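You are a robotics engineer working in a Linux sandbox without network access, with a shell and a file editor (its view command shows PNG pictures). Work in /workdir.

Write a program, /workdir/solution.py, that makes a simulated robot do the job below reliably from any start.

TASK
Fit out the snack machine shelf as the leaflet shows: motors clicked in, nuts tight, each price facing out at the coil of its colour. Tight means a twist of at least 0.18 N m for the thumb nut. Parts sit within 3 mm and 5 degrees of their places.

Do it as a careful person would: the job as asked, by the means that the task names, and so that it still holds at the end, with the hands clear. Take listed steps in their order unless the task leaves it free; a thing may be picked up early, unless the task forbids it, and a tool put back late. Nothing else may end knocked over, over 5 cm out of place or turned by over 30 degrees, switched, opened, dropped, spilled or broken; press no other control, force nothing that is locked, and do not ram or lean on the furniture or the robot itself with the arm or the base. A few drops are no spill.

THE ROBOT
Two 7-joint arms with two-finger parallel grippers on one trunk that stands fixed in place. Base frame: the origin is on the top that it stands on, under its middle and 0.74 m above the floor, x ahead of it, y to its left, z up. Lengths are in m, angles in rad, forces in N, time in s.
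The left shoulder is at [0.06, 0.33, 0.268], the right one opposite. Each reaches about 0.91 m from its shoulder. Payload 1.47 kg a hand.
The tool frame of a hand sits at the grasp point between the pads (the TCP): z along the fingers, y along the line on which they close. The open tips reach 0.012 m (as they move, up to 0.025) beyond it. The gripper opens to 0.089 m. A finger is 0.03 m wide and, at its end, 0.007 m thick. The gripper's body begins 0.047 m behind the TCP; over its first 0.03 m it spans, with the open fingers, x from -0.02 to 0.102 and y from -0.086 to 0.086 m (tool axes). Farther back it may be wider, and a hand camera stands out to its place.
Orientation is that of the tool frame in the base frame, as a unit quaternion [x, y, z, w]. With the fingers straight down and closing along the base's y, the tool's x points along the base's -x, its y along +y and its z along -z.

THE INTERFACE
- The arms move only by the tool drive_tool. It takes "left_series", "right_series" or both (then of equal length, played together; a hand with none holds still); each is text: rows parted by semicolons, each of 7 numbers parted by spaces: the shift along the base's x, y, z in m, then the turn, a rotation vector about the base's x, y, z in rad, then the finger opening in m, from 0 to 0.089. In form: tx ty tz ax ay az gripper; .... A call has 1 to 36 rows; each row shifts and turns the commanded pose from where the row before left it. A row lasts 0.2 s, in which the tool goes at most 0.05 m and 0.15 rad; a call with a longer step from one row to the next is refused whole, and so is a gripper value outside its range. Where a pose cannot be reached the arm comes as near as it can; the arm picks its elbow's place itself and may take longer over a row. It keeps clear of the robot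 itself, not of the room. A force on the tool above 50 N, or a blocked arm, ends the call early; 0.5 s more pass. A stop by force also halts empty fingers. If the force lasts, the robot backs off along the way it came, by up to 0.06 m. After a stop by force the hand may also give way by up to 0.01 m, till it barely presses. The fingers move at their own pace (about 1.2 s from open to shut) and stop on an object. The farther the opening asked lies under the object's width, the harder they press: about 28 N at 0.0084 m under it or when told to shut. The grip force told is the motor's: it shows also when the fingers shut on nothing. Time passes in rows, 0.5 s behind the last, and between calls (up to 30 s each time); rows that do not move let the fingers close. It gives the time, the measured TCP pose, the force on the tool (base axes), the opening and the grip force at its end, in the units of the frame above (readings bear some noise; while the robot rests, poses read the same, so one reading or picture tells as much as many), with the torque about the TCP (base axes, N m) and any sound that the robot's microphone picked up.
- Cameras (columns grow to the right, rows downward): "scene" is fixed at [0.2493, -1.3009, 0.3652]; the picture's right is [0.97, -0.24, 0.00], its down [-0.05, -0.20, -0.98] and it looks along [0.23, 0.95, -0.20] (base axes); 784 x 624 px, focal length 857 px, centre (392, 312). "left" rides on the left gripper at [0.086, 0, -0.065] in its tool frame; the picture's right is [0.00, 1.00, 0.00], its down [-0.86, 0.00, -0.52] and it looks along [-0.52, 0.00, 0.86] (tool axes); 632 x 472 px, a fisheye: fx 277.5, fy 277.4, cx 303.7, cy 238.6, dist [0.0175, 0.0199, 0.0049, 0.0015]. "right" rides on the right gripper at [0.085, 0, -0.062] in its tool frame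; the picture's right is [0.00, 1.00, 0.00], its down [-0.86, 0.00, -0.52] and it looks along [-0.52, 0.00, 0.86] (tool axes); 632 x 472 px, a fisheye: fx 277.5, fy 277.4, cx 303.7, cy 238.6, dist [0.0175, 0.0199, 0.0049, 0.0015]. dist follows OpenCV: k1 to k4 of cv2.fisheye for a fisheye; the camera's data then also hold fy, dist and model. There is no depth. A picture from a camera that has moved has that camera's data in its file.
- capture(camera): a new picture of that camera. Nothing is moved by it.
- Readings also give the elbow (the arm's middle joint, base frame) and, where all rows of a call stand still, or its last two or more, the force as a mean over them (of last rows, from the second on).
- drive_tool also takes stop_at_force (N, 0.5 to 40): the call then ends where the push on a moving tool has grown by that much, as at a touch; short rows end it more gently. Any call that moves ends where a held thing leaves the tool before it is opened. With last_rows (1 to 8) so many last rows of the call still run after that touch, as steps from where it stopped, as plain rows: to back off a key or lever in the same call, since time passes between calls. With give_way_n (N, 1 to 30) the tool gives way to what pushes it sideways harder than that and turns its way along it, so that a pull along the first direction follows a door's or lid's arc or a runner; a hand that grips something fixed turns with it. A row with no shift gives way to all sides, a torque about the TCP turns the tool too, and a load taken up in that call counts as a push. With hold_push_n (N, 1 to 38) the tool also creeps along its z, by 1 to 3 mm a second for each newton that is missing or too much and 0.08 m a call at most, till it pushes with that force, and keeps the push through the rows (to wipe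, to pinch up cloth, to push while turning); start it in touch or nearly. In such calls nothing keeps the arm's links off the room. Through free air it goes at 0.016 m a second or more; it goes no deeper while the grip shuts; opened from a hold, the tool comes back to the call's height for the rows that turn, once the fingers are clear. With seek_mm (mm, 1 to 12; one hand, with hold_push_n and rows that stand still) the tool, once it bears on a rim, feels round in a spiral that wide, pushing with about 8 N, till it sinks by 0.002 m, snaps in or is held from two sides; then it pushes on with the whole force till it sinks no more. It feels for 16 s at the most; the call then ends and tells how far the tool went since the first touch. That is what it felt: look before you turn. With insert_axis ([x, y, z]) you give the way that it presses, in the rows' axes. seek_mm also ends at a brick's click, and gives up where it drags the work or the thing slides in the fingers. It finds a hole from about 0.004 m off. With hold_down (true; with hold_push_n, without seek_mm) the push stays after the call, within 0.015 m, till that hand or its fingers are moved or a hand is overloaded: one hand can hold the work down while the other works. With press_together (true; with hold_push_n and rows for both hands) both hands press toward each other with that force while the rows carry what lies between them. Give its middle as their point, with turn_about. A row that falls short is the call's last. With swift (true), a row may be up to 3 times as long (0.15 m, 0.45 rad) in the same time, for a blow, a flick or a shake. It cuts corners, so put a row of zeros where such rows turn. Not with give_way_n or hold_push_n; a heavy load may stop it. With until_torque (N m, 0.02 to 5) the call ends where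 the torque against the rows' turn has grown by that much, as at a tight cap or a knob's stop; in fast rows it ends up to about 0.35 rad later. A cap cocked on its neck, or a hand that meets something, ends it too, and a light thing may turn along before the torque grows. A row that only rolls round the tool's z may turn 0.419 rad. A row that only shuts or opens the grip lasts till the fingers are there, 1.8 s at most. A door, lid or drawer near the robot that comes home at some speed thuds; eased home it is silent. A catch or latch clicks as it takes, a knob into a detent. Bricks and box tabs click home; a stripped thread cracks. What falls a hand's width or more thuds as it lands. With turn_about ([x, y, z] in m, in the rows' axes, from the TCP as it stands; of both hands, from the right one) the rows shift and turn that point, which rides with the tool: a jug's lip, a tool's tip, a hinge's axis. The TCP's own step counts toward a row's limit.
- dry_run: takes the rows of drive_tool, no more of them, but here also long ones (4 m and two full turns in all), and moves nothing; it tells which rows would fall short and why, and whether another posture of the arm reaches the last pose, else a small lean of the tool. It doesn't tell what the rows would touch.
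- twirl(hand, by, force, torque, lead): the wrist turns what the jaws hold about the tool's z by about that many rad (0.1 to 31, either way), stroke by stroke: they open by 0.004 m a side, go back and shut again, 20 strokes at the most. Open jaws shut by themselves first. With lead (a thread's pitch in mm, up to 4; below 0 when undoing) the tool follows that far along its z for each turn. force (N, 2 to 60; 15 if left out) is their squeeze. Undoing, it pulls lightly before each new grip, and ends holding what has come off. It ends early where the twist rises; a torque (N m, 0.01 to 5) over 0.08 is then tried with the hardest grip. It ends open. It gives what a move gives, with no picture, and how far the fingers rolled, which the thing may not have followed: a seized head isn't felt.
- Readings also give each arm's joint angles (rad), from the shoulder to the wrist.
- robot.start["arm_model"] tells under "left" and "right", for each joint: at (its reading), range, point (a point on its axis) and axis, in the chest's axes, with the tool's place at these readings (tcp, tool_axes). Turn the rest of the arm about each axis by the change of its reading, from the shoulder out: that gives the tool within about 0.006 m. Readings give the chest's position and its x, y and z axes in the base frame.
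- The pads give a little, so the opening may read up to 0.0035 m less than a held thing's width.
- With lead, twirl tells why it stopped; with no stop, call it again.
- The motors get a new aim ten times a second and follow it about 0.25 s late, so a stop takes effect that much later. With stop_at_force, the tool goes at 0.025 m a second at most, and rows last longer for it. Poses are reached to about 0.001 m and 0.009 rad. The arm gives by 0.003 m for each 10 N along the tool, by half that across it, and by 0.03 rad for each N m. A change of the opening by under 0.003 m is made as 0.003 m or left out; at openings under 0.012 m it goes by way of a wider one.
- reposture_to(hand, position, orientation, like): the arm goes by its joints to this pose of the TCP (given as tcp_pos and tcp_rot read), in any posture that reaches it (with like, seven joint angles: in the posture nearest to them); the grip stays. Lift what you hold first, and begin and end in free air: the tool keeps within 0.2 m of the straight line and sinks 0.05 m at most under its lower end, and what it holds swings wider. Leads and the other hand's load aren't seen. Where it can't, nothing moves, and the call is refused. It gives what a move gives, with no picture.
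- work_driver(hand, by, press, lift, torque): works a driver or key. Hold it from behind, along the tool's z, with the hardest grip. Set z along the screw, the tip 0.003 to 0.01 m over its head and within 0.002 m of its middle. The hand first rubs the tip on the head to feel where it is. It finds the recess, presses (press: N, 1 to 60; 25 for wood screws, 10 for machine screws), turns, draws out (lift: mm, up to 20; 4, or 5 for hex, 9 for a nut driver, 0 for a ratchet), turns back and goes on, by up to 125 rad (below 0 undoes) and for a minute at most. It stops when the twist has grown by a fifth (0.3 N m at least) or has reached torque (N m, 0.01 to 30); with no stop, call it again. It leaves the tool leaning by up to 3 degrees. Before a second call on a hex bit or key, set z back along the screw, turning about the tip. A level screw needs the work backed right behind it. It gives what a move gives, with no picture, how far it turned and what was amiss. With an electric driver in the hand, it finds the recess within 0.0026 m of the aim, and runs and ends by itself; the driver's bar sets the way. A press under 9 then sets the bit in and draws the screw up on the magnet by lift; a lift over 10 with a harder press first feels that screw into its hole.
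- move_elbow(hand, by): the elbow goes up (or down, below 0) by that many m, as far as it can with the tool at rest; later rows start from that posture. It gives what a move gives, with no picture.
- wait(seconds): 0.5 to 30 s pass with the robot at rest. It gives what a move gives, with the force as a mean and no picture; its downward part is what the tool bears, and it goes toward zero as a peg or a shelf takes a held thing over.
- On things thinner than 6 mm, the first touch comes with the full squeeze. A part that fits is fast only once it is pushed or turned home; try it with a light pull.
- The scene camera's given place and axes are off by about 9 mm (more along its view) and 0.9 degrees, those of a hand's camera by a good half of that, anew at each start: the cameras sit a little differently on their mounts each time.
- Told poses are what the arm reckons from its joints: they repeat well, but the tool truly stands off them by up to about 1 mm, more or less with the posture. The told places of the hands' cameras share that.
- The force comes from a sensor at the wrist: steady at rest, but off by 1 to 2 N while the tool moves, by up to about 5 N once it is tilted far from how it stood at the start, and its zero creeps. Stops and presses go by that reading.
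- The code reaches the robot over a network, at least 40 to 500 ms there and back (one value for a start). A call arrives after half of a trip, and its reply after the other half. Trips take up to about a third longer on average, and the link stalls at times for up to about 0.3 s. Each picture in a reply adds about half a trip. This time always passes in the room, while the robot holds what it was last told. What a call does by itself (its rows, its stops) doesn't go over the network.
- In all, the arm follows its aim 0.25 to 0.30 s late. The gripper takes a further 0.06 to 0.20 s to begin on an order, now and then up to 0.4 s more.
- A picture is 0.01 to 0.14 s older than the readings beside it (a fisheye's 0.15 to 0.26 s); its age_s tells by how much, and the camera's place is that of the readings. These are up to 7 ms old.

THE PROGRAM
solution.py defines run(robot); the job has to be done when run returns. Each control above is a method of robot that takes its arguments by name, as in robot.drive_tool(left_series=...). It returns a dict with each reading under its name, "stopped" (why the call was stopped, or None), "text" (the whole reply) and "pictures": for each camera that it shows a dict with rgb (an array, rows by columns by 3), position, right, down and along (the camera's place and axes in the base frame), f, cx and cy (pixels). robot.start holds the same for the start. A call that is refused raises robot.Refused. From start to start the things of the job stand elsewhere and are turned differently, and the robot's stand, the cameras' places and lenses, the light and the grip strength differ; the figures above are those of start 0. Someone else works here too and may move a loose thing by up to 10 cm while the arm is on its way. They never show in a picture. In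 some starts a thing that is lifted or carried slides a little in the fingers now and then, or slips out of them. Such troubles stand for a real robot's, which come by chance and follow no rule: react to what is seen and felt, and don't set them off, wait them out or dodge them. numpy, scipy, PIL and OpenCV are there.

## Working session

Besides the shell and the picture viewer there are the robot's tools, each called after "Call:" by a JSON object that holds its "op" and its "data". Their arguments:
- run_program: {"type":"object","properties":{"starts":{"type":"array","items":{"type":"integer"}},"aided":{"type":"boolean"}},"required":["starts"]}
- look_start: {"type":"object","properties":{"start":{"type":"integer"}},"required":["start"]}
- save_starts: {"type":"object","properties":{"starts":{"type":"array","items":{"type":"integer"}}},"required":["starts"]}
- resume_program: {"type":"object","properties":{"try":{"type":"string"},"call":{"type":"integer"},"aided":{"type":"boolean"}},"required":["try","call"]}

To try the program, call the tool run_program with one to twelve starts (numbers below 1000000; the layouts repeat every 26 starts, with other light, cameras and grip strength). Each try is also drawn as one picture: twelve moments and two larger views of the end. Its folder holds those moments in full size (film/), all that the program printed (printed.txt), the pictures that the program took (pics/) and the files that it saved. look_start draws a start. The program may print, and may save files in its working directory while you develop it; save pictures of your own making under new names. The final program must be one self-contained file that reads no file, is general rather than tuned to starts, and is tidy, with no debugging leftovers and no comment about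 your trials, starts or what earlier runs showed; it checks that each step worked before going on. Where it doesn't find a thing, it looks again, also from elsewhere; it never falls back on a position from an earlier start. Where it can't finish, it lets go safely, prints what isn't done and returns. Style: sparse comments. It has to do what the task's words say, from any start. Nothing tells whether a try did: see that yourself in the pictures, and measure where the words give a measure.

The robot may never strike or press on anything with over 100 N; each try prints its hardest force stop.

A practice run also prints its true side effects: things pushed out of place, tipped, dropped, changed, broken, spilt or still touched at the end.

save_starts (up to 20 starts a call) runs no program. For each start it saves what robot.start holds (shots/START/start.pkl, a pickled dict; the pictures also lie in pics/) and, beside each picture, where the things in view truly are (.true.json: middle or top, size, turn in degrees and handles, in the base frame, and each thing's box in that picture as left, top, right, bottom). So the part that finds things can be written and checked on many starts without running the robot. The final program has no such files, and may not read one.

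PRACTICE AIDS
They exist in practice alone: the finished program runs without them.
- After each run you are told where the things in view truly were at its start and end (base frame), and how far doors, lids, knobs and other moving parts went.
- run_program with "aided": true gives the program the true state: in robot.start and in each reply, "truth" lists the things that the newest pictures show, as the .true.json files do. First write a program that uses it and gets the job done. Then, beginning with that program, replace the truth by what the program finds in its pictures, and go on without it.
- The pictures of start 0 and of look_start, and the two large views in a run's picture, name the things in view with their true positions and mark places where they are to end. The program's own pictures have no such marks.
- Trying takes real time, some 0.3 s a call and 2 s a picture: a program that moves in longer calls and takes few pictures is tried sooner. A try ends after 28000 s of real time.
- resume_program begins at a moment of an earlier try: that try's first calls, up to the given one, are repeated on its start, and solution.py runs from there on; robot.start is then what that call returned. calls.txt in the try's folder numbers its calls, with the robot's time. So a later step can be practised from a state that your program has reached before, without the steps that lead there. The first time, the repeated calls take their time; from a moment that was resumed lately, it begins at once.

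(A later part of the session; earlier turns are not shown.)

View /workdir/v/a.png

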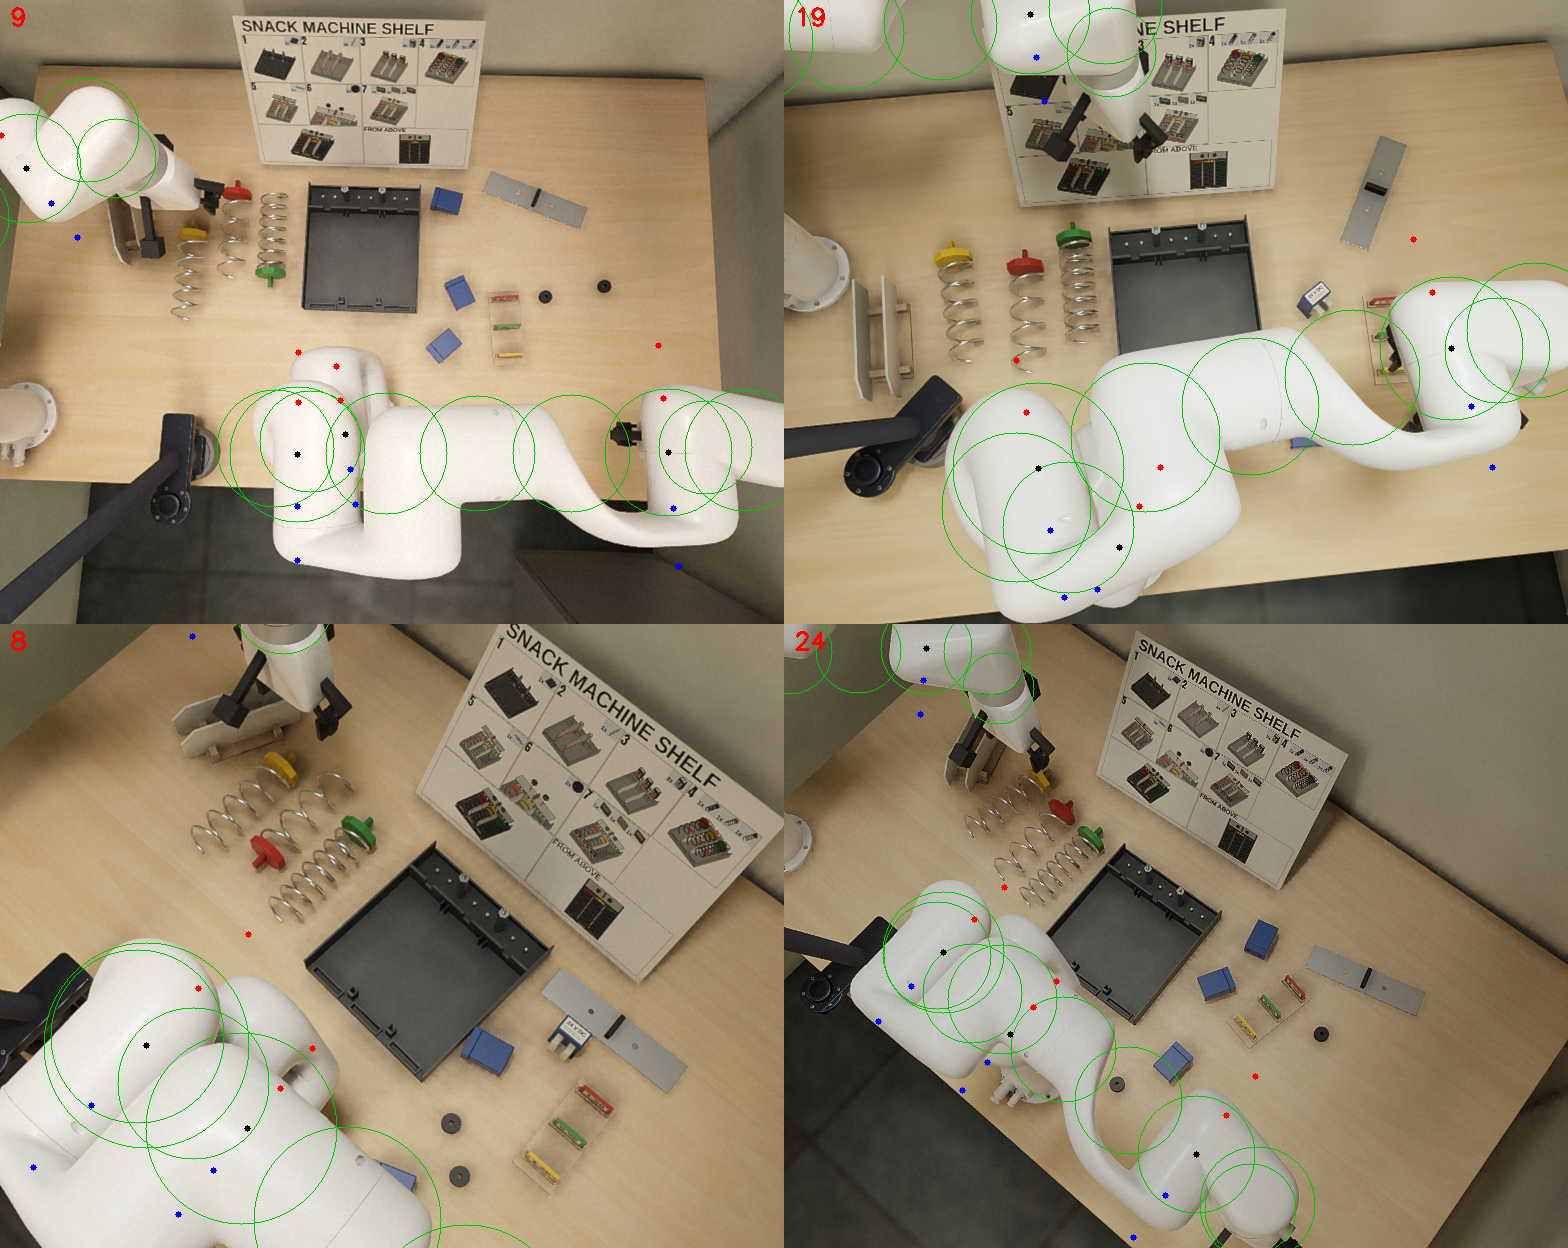

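```bash
cd /workdir && wc -c src/*.py && cat src/a_math.py src/b_shape.py src/c_kin.py
```

```text
  1667 src/a_math.py
  5289 src/b_shape.py
  2876 src/c_kin.py
 12158 src/d_parts.py
 16544 src/e_arm.py
 13713 src/f_view.py
 18411 src/g_find.py
 19263 src/h_cell.py
 10339 src/i_plan.py
  8500 src/j_act.py
  3941 src/k_job.py
112701 total
"""Fit out the snack machine shelf: dividers, motors, coils, cover, thumb nuts, price tags."""
import functools
import itertools

import cv2
import numpy as np
from scipy.sparse.csgraph import dijkstra
from scipy.spatial import ConvexHull, cKDTree
from scipy.spatial.transform import Rotation

MM = 0.001
X, Y, Z = np.eye(3)


# ---------------------------------------------------------------- frames

def frame(rotation=np.eye(3), origin=(0, 0, 0)):
    T = np.eye(4)
    T[:3, :3] = rotation
    T[:3, 3] = origin
    return T


def shift(x=0.0, y=0.0, z=0.0):
    return frame(origin=(x, y, z))


def turn(axis, angle):
    return frame(Rotation.from_rotvec(np.asarray(axis, float) * angle).as_matrix())


def twist(v):
    return frame(Rotation.from_rotvec(v[3:]).as_matrix(), v[:3])


def untwist(T):
    return np.r_[T[:3, 3], Rotation.from_matrix(T[:3, :3]).as_rotvec()]


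def inv(T):
    return frame(T[:3, :3].T, -T[:3, :3].T @ T[:3, 3])


def carry(T, points):
    return np.asarray(points, float) @ T[:3, :3].T + T[:3, 3]


def moved(T, by):
    return shift(*by) @ T


def unit(v):
    v = np.asarray(v, float)
    return v / np.maximum(np.linalg.norm(v, axis=-1, keepdims=True), 1e-12)


def norm(v):
    return np.linalg.norm(v, axis=-1)


def wrap(angle):
    return (angle + np.pi) % (2 * np.pi) - np.pi


def heading(T):
    return np.arctan2(T[1, 0], T[0, 0])


def planar(x, y, yaw):
    return shift(x, y) @ turn(Z, yaw)


def hanging(position, yaw, lean=0.0):
    """Tool pose with the fingers down; the camera is on the side that yaw points to and rises with lean."""
    return shift(*position) @ turn(Z, yaw) @ turn(X, np.pi) @ turn(Y, lean)


# ---------------------------------------------------------------- shapes

class Solid:
    """A convex body, given by its corners in mm."""

    def __init__(self, corners, colour):
        self.corners, self.colour = np.array(corners, float) * MM, colour
        hull = ConvexHull(self.corners)
        self.triangles, self.normals = self.corners[hull.simplices], hull.equations[:, :3]
        first = np.unique(np.round(hull.equations, 6) + 0.0, axis=0, return_index=True)[1]
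        self.planes = hull.equations[np.sort(first)]
        on = np.abs(self.corners @ self.planes[:, :3].T + self.planes[:, 3]) < 1e-7
        self.edges = [(*np.flatnonzero(on[:, i] & on[:, j])[:2], i, j)
                      for i, j in itertools.combinations(range(len(self.planes)), 2)
                      if (on[:, i] & on[:, j]).sum() > 1]
        self.outline = np.vstack([np.linspace(self.corners[a], self.corners[b], 6) for a, b, _, _ in self.edges])


def box(xs, ys, zs, colour):
    return Solid(list(itertools.product(xs, ys, zs)), colour)


def prism(outline, axis, span, colour):
    return Solid([np.insert(np.array(p, float), axis, s) for s in span for p in outline], colour)


def ring(radius, count, centre=(0, 0), phase=0.0):
    angles = (np.arange(count) + phase) * 2 * np.pi / count
    return np.c_[np.cos(angles), np.sin(angles)] * radius + centre


class Shape:
    """Convex solids and a wire, sampled along their edges and over their faces."""

    def __init__(self, solids, step=3.0, wire=None, wire_radius=0.0):
        self.solids, self.step = solids, step * MM
        self.corners = np.vstack([s.corners for s in solids])
        self.planes = np.vstack([s.planes for s in solids])
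        self.starts = np.cumsum([0] + [len(s.planes) for s in solids[:-1]])
        self.sample_edges(step * MM)
        self.sample_faces(2 * step * MM)
        self.wire = np.zeros((0, 3)) if wire is None else wire * MM
        self.wire_runs = self.wire if wire is None else unit(np.gradient(wire, axis=0))
        self.wire_radius = wire_radius * MM
        self.cloud = np.vstack([self.corners, self.points, self.patches] + [
            self.wire + sense * self.wire_radius * side for sense in (1, -1) for side in (Y, np.cross(self.wire_runs, Y))])
        self.middle = (self.cloud.min(0) + self.cloud.max(0)) / 2
        self.radius = norm(self.cloud - self.middle).max()

    def sample_edges(self, step):
        rows, offset = [], 0
        for s in self.solids:
            for a, b, i, j in s.edges:
                length = norm(s.corners[a] - s.corners[b])
                count = int(round(length / step)) or int(length > 0.9 * MM)
                rows += [[a + offset, b + offset, (k + 0.5) / count, *s.planes[i, :3], *s.planes[j, :3]]
                         for k in range(count)]
            offset += len(s.corners)
        rows = np.array(rows)
        a, b = self.corners[rows[:, 0].astype(int)], self.corners[rows[:, 1].astype(int)]
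        points, n1, n2 = a + (b - a) * rows[:, 2:3], rows[:, 3:6], rows[:, 6:9]
        bend = (n1 * n2).sum(1, keepdims=True)
        out1, out2, e = unit(n2 - bend * n1), unit(n1 - bend * n2), 0.05 * MM
        flush = [self.inside(points + e * (out - n)) & ~self.inside(points + e * (out + n))
                 for out, n in ((out1, n1), (out2, n2))]
        buried = self.inside(points + e * (n1 - out1)) & self.inside(points + e * (n2 - out2))
        keep = ~(flush[0] | flush[1] | buried)
        self.rows, self.points, self.tangents = rows[keep, :3], points[keep], unit(b - a)[keep]
        self.sides, self.sharp = np.stack([n1, n2], 1)[keep], bend[keep, 0] < 0.8

    def sample_faces(self, step):
        random, found = np.random.default_rng(0), []
        for s in self.solids:
            sides = s.triangles[:, 1:] - s.triangles[:, :1]
            areas = norm(np.cross(sides[:, 0], sides[:, 1])) / 2
            count = int(areas.sum() / step ** 2) + 1
            pick = np.searchsorted(np.cumsum(areas), (np.arange(count) + 0.5) / count * areas.sum())
            points = np.einsum('nk,nkd->nd', random.dirichlet((1, 1, 1), count), s.triangles[pick])
            found.append(np.c_[points, s.normals[pick], np.full(count, s.colour)])
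        found = np.vstack(found)
        found = found[~self.inside(found[:, :3] + 0.05 * MM * found[:, 3:6])]
        self.patches, self.patch_normals, self.patch_colours = found[:, :3], found[:, 3:6], found[:, 6].astype(int)

    def gap(self, points):
        """A lower bound of the distance from each point to the solids; negative inside."""
        heights = points @ self.planes[:, :3].T + self.planes[:, 3]
        return np.maximum.reduceat(heights, self.starts, axis=1).min(1)

    def inside(self, points):
        return self.gap(points) < 0

    def hides(self, eye, points, grown=-0.06 * MM):
        near = self.planes[:, :3] @ eye + self.planes[:, 3] - grown
        far = points @ self.planes[:, :3].T + self.planes[:, 3] - grown
        cut = near / np.where(np.abs(near - far) < 1e-12, 1e-12, near - far)
        enter = np.where(near > 0, np.where(far > 0, 2.0, cut), 0.0)
        leave = np.where((near <= 0) & (far > 0), cut, 1.0)
        return (np.maximum.reduceat(enter, self.starts, axis=1) < np.minimum.reduceat(leave, self.starts, axis=1)).any(1)


# ---------------------------------------------------------------- arm kinematics

def spin(axis, angles):
    K = np.cross(np.eye(3), axis)
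    return np.eye(3) + np.sin(angles)[:, None, None] * K + (1 - np.cos(angles))[:, None, None] * (K @ K)


class Chain:
    def __init__(self, model, chest):
        self.at = np.array(model['at'])
        self.range = np.array(model['range'])
        self.points = carry(chest, model['point'])
        self.axes = unit(model['axis']) @ chest[:3, :3].T
        self.tool = chest @ frame(Rotation.from_matrix(np.array(model['tool_axes']).T).as_matrix(), model['tcp'])
        self.shoulder = self.points[0]
        self.sense = np.sign(self.axes[0, 2])

    def forward(self, q):
        q = np.atleast_2d(q) - self.at
        R, t = np.tile(np.eye(3), (len(q), 1, 1)), np.zeros((len(q), 3))
        points, axes = [], []
        for i in range(7):
            points.append(R @ self.points[i] + t)
            axes.append(R @ self.axes[i])
            R = R @ spin(self.axes[i], q[:, i])
            t = points[-1] - R @ self.points[i]
        T = np.tile(np.eye(4), (len(q), 1, 1))
        T[:, :3, :3] = R @ self.tool[:3, :3]
        T[:, :3, 3] = R @ self.tool[:3, 3] + t
        return T, np.stack(points, 1), np.stack(axes, 1)

    def settle(self, goals, q, rounds=30):
        """Newton steps toward the goals with the elbow's swing (third joint) held."""
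        q, free = np.array(q, float), [0, 1, 3, 4, 5, 6]
        for _ in range(rounds):
            T, points, axes = self.forward(q)
            swing = Rotation.from_matrix(goals[:, :3, :3] @ T[:, :3, :3].transpose(0, 2, 1)).as_rotvec()
            error = np.c_[goals[:, :3, 3] - T[:, :3, 3], 0.2 * swing]
            miss = norm(error)
            if miss.max() < 1e-5:
                break
            J = np.concatenate([np.cross(axes, T[:, None, :3, 3] - points), 0.2 * axes], 2)[:, free]
            step = np.linalg.solve(J @ J.transpose(0, 2, 1) + 1e-4 * np.eye(6), J @ error[..., None])[..., 0]
            q[:, free] += step / np.maximum(1, np.abs(step).max(1, keepdims=True) / 0.4)
        return q, miss < 5e-4

    def seeds(self, goals, swing, wrist):
        reach = goals[:, :3, 3] - 0.2 * goals[:, :3, 2] - self.shoulder
        azimuth = np.arctan2(reach[:, 1], reach[:, 0])
        far = np.clip(np.hypot(reach[:, 0], reach[:, 1]), 0.2, 0.75)
        q = np.zeros((len(goals), 7))
        q[:, 0] = self.sense * azimuth - swing * 0.8
        q[:, 1], q[:, 2], q[:, 3] = 2.6 * far - 1.15, swing, 3.4 - 2.6 * far
        q[:, 4], q[:, 5] = wrist, 1.0
        rest = self.forward(q)[0][:, :3, :3].transpose(0, 2, 1) @ goals[:, :3, :3]
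        q[:, 6] = self.sense * np.arctan2(rest[:, 1, 0] - rest[:, 0, 1], rest[:, 0, 0] + rest[:, 1, 1])
        return q

    def room(self, q):
        return np.minimum(q - self.range[:, 0], self.range[:, 1] - q)
```

```bash
cd /workdir && cat src/e_arm.py
```

```text
# ---------------------------------------------------------------- arms

class Snag(Exception):
    """A step did not go as planned."""


class Refusal(Snag):
    """The robot would not do it, and nothing moved."""


BALL = np.array([unit(v) for v in itertools.product((-1, 0, 1), repeat=3) if any(v)])
LINK_RADII = np.array([0.065, 0.065, 0.068, 0.06, 0.056, 0.056, 0.06, 0.058, 0.05])
BERTH = 0.175, 0.21  # the least and the safe distance of a wrist from the other arm's column and upper arm
RISES = np.array([0, 0.012, 0.024, 0.036, 0.05, 0.07, 0.09, 0.12, 0.16, 0.2, 0.25, 0.3])


def corners_of(boxes):
    return np.concatenate([boxes[:, [0, 1, 2], pick] for pick in itertools.product((0, 1), repeat=3)])


def boxes_gap(boxes, points, most=0.03):
    """The least distance from any of the boxes to any of the points, which are given as three rows."""
    boxes = boxes.astype(np.float32)
    for axis in range(3):
        points = points[:, (points[axis] > boxes[:, axis, 0].min() - most) & (points[axis] < boxes[:, axis, 1].max() + most)]
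    squares = sum(np.maximum(np.maximum(boxes[:, axis, :1] - points[axis], points[axis] - boxes[:, axis, 1:]), 0) ** 2
                  for axis in range(3))
    return float(squares.min(initial=most ** 2)) ** 0.5


def between(start, end, reach, swing=0.13):
    """Poses along a straight move, at most reach and swing apart."""
    step, roll = end[:3, 3] - start[:3, 3], untwist(end @ inv(start))[3:]
    count = int(max(1, np.ceil(norm(step) / reach), np.ceil(norm(roll) / swing)))
    return [frame(Rotation.from_rotvec(roll * s).as_matrix() @ start[:3, :3], start[:3, 3] + step * s)
            for s in np.arange(1, count + 1) / count]


def alike(q0, q1):
    """Whether the arm gets from one posture to the other by itself, with no swing of its elbow or flip of its wrist."""
    return abs(q0[2] - q1[2]) < 0.5 and abs(q0[4] - q1[4]) < 1.2 and min(q0[5], q1[5]) > 0.25


def shortest(joints, places, firsts, lasts, clear, tries):
    """The cheapest chain of postures whose legs prove clear. The first ones may begin it and the next end it, at a cost."""
    a, b, count = len(firsts), len(firsts) + len(lasts), len(joints)
    costs = np.zeros((count + 2, count + 2))
    costs[:count, :count] = 0.1 + norm(places[:, None] - places) + 0.1 * norm(joints[:, None] - joints)
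    costs[:, :a] = costs[a:b] = 0
    costs[count, :a], costs[a:b, count + 1] = np.add(firsts, 0.1), np.add(lasts, 0.1)
    proven = set()
    for _ in range(tries):
        before, chain = dijkstra(costs, indices=count, return_predecessors=True)[1], [count + 1]
        while chain[0] >= 0 and chain[0] != count:
            chain.insert(0, before[chain[0]])
        if chain[0] < 0:
            break
        for leg in zip(chain[1:-2], chain[2:-1]):
            if leg not in proven and not clear(*joints[list(leg)]):
                costs[leg] = 0
                break
            proven.add(leg)
        else:
            return list(joints[chain[1:-1]])
    return None


class Surroundings:
    """What an arm has to keep clear of: points on things, the table top and the walls."""

    def __init__(self, points, column, floor, walls, posts):
        self.points, self.floor, self.walls = np.vstack([points, column]).T.astype(np.float32, 'C'), floor, walls
        self.tree, self.posts = cKDTree(points), posts

    def berth(self, centres):
        wrist = np.concatenate([centres[:, 6:], 2 * centres[:, 8:] - centres[:, 7:8]], 1)
        return norm(wrist[:, :, None] - self.posts).min((1, 2))

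    def room_gap(self, points):
        return (self.walls[:, 2] - points[:, :2] @ self.walls[:, :2].T).min(initial=1.0)

    def gap(self, T, boxes, hull, most):
        hull, back = carry(T, hull), inv(T).astype(np.float32)
        gap = min(hull[:, 2].min() - self.floor, self.room_gap(hull))
        return gap if gap < 0 else min(gap, boxes_gap(boxes, back[:3, :3] @ self.points + back[:3, 3:], most))

    def hand_gap(self, T, opening, most=0.03):
        boxes = hand_boxes(opening)
        return self.gap(T, boxes, corners_of(boxes), most)

    def load_gap(self, T, kind, most=0.03):
        return self.gap(T, kind.bounds[None], kind.hull, most)

    def links_gap(self, centres):
        gaps = np.minimum(self.tree.query(centres, distance_upper_bound=0.2)[0], centres[..., 2] - self.floor)
        walls = (self.walls[:, 2] - centres[..., :2] @ self.walls[:, :2].T).min(-1, initial=1.0)
        return (np.minimum(gaps, walls) - LINK_RADII).min(-1)


class Arm:
    def __init__(self, robot, state, name):
        self.robot, self.state, self.name = robot, state, name
        self.chain = Chain(state['arm_model'][name], frame(np.array(state['chest axes']).T, state['chest position']))
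        self.aim, self.jaw, self.load = self.pose, min(self.read('opening'), 0.089), None
        self.column, self.camera, self.sounds = Thing(COLUMN, shift(*self.chain.shoulder[:2])), None, ''

    def read(self, key):
        return np.array(self.state[f'{self.name}_{key}'], float)

    @property
    def pose(self):
        return frame(Rotation.from_quat(self.read('tcp_rot')).as_matrix(), self.read('tcp_pos'))

    @property
    def joints(self):
        return self.read('joint angles')

    @property
    def hand(self):
        return Thing(hand_kind(int(round(self.read('opening') / MM))), self.pose)

    def posts(self, q=None):
        """Points along the column and, given a posture, the upper arm."""
        column = np.linspace(self.chain.shoulder * (1, 1, 0), self.chain.shoulder, 8)
        return column if q is None else np.vstack([column, np.linspace(column[-1], self.chain.forward(q)[1][0, 3], 8)])

    def links(self, q):
        T, points, _ = self.chain.forward(q)
        shoulder, elbow, wrist, flange = points[:, 0], points[:, 3], points[:, 5], T[:, :3, 3] - 0.165 * T[:, :3, 2]
        return np.stack([shoulder + (points[:, 2] - shoulder) * s for s in (0.45, 0.8)]
                        + [elbow + (wrist - elbow) * s for s in (0, 0.25, 0.5, 0.75, 1)]
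                        + [flange - 0.075 * T[:, :3, 2], flange], 1)

    def cloud(self, q=None):
        q = self.joints if q is None else q
        balls = self.links(q)[0][:, None] + LINK_RADII[:, None, None] * BALL
        boxes = hand_boxes(self.read('opening'))
        hand = boxes.mean(2)[:, None] + np.ptp(boxes, axis=2)[:, None] / 2 * np.sign(BALL)
        return np.vstack([balls.reshape(-1, 3), carry(self.chain.forward(q)[0][0], hand.reshape(-1, 3))])

    def postures(self, goals, around=None):
        """The handiest joint angles for each tool pose and their cost, which is infinite out of reach."""
        goals = np.array(goals).reshape(-1, 4, 4)
        best, costs = np.zeros((len(goals), 7)), np.full(len(goals), np.inf)
        for swing, wrist in ((0, 0), (0, 1.3), (0, -1.3), (0.5, 0), (-0.5, 0), (0.85, 0.7), (-0.85, -0.7)):
            pending = np.flatnonzero(costs > 0.5 + 2 * abs(swing))
            if len(pending):
                q, found = self.chain.settle(goals[pending], self.chain.seeds(goals[pending], swing, wrist), 18)
                q[:, [0, 4, 6]] = wrap(q[:, [0, 4, 6]])
                gap = around.links_gap(self.links(q)) if around else 1.0
                cost = np.where(found & (gap > 0.012), self.strain(q) + 3 * np.exp(-np.abs(gap) / 0.025), np.inf)
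                better = cost < costs[pending]
                best[pending[better]], costs[pending[better]] = q[better], cost[better]
        return best, costs

    def nearby(self, goal, q):
        """The joint angles for a tool pose in the same posture as q, if there are any."""
        q, found = self.chain.settle(goal[None], q[None])
        return q[0] if found[0] and self.strain(q)[0] < np.inf else None

    def strain(self, q):
        room = self.chain.room(q)
        tight = np.maximum(1 - room / (0.3, 0.3, 0.3, 0.2, 0.5, 0.3, 0.55), 0)
        cost = (4 * (tight ** 2).sum(1) + 2 * np.abs(q[:, 2]) + 2 * q[:, 2] ** 2 + 0.3 * q[:, 4] ** 2
                + 4 * np.exp(-(q[:, 5] / 0.25) ** 2) + 2 * (q[:, 5] < 0) + 3 * np.maximum(1 - q[:, 3], 0))
        return np.where(room.min(1) > 0.05, cost, np.inf)

    def path(self, q0, q1):
        """Closely spaced joint angles from one posture to another, and the tool's poses there."""
        places = self.chain.forward(np.linspace(q0, q1, 5))[0][:, :3, 3]
        joints = np.linspace(q0, q1, int(max(norm(np.diff(places, axis=0)).sum() / 0.011, np.abs(q1 - q0).max() / 0.07)) + 2)
        return joints, self.chain.forward(joints)[0]

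    def vias(self, q0, q1, level):
        """Postures scattered about the way between two others, and about the first if that is cramped."""
        random, count = np.random.default_rng(0), 150
        shares = np.clip(random.uniform((0, -0.7, -0.7), (1, 1.7, 1.7), (count, 3)), 0, 1)
        seeds, scatter = q0 + (q1 - q0) * shares[:, (0, 1, 1, 1, 1, 1, 2)], random.uniform(0.2, 1, count)
        seeds[:, 6] += scatter * random.normal(0, 0.6, count)
        poses = self.chain.forward(seeds)[0]
        outward = poses[:, :2, 3] - self.chain.shoulder[:2]
        radius = np.abs(norm(outward) + scatter * random.normal(-0.04, 0.08, count) - 0.17) + 0.17
        poses[:, :2, 3] = self.chain.shoulder[:2] + unit(outward) * radius[:, None]
        poses[:, 2, 3] = level + 0.3 * random.uniform(0.3, 1, count) ** 2
        joints, found = self.chain.settle(poses, seeds, 12)
        joints = np.vstack([joints[found], q0 + random.normal(0, 0.45, (count * (self.strain(q0[None])[0] > 8), 7))])
        return joints[self.chain.room(joints).min(1) > 0.1]

    def route(self, around, start, q0, goal, q1, opening, load=None):
        """Postures along a short clear way, the first above the start and the last above the goal.

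        The load is a kind and its pose in the hand."""
        ends = np.array([start[:3, 3], goal[:3, 3]])
        margin = 0.016 + 0.05 * load[0].shape.radius if load and alike(q0, q1) else 0.022
        elbow_room = min(0.005, around.links_gap(self.links(q0))[0] - 0.003)
        berth = min(BERTH[1], around.berth(self.links([q0, q1])).min() - 0.006)

        def roomy(joints):
            centres = self.links(joints)
            return (around.links_gap(centres) > elbow_room) & (around.berth(centres) > berth)

        def free(T):
            need = min(margin, 0.002 + 0.5 * norm(ends - T[:3, 3]).min())
            return (around.hand_gap(T, opening, 1.01 * need) > need
                    and (not load or around.load_gap(T @ load[1], load[0], 1.01 * need) > need))

        def clear(a, b):
            joints, poses = self.path(a, b)
            return all(free(poses[i]) for i in np.argsort((np.arange(len(poses)) * 0.382 + 0.5) % 1)) and roomy(joints).all()

        def above(T, q):
            joints, found = self.chain.settle(np.array([moved(T, rise * Z) for rise in RISES]), np.tile(q, (len(RISES), 1)))
            found = found & (self.chain.room(joints).min(1) > 0.01) & roomy(joints) | (RISES == 0)
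            return [(q, rise) for q, rise, reached in zip(joints, RISES, np.cumprod(found)) if reached and free(moved(T, rise * Z))]

        firsts, lasts = above(start, q0), above(goal, q1)
        for wide in (False, True) if firsts and lasts else ():
            if wide:
                firsts, lasts, margin = firsts[::3], lasts[::3], min(margin, 0.016)
            nodes = [q for q, _ in firsts + lasts]
            if wide:
                vias = self.vias(q0, q1, ends[:, 2].min())
                vias = vias[roomy(vias)]
                nodes += [q for q, T in zip(vias, self.chain.forward(vias)[0]) if free(T)]
            found = shortest(np.array(nodes), self.chain.forward(nodes)[0][:, :3, 3],
                             [rise for _, rise in firsts], [rise for _, rise in lasts], clear, 500 if wide else 70)
            if found:
                return found
        return None

    def call(self, control, **arguments):
        try:
            self.state.update({'heard': None, **getattr(self.robot, control)(**arguments)})
        except self.robot.Refused as refusal:
            raise Refusal(refusal) from None
        self.sounds += self.state['heard'] or ''
        return self.state['stopped']

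    def drive(self, poses, jaw=None, **options):
        """Plays tool poses as rows and tells why the call stopped, if it did."""
        self.jaw = self.jaw if jaw is None else jaw
        stopped = None
        for first in range(0, len(poses), 36):
            rows = []
            for T in poses[first:first + 36]:
                rows.append([*(T[:3, 3] - self.aim[:3, 3]), *untwist(T @ inv(self.aim))[3:], self.jaw])
                self.aim = T
            series = '; '.join(' '.join(f'{v:.5f}' for v in row) for row in rows)
            stopped = self.call('drive_tool', **{self.name + '_series': series}, **options)
            if stopped:
                break
        self.catch_up(stopped or 'hold_push_n' in options)
        return stopped

    def catch_up(self, fully):
        lag = untwist(inv(self.aim) @ self.pose)
        if fully:
            self.aim = self.pose
        elif norm(self.read('wrist_force')) < 5:
            self.aim = self.aim @ twist(lag * (1 if norm(lag[:3]) > 0.0035 or norm(lag[3:]) > 0.035 else 0.15))

    def follow(self, poses, jaw=None):
        for _ in range(2):
            stopped = self.drive(poses, jaw)
            miss = untwist(inv(poses[-1]) @ self.pose)
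            if stopped:
                raise Snag(stopped)
            if norm(miss[:3]) < 0.004 and norm(miss[3:]) < 0.04:
                return
            if norm(miss[:3]) > 0.012:
                break
            poses = between(self.aim, poses[-1], 0.005)
        raise Snag('the arm fell short')

    def glide(self, goal, reach=0.03, jaw=None):
        self.follow(between(self.aim, goal, reach), jaw)

    def feel(self, goals, force, reach=0.004):
        """Moves through the goals until it touches something, and tells whether it did."""
        stopped = self.drive([T for a, b in zip([self.aim, *goals], goals) for T in between(a, b, reach)], stop_at_force=force)
        if stopped and 'force' not in stopped:
            raise Snag(stopped)
        return bool(stopped)

    def close_in(self, goal, way, last, force, beyond=0.0):
        """Feels its way to the goal, making up for its lag before the last stretch; tells how far short it stopped."""
        if not self.feel([moved(goal, -way * max(last + 0.006, 0.7 * (goal - self.aim)[:3, 3] @ way)), moved(goal, -way * (last + 0.004))], force):
            aim = goal @ inv(self.pose) @ self.aim
            self.feel([moved(aim, -way * last), moved(aim, way * beyond)], force, 0.002)
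        return (goal - self.pose)[:3, 3] @ way

    def set_jaw(self, opening):
        self.drive([self.aim], opening)

    def way(self, around, goal, q, opening):
        return self.route(around, self.aim, self.joints, goal, q, opening, self.load and (self.load.kind, self.load.pose))

    def travel(self, around, goal, q, jaw=None):
        knots = None if q is None else self.way(around, goal, q, max(jaw or 0, self.read('opening')))
        if knots is None:
            raise Snag('no clear way')
        tops = self.chain.forward(knots)[0]
        by_rows, rows = self.load and alike(self.joints, q), between(self.aim, tops[0], 0.025)
        for a, b, top in zip(knots, knots[1:], tops[1:]):
            if not by_rows and np.abs(b - a).max() > 0.35:
                if rows and norm(rows[-1][:3, 3] - self.aim[:3, 3]) > 0.003:
                    self.follow(rows)
                rows = []
                if self.reposture(top, b):
                    continue
            poses = self.path(a, b)[1]
            rows.append(poses[0])
            for T, ahead in zip(poses[1:], poses[2:]):
                step = untwist(inv(rows[-1]) @ ahead)
                if norm(step[:3]) > 0.036 or norm(step[3:]) > 0.14:
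                    rows += between(rows[-1], T, 0.045, 0.145)
            rows += between(rows[-1], top, 0.045, 0.145)
        self.follow(rows + [tops[-1]] + between(tops[-1], goal, 0.025), jaw)

    def reposture(self, goal, q):
        try:
            stopped = self.call('reposture_to', hand=self.name, position=goal[:3, 3].tolist(), like=q.tolist(),
                                orientation=Rotation.from_matrix(goal[:3, :3]).as_quat().tolist())
        except Refusal:
            return False
        self.aim = goal
        self.catch_up(stopped)
        if stopped:
            raise Snag(stopped)
        return True
```

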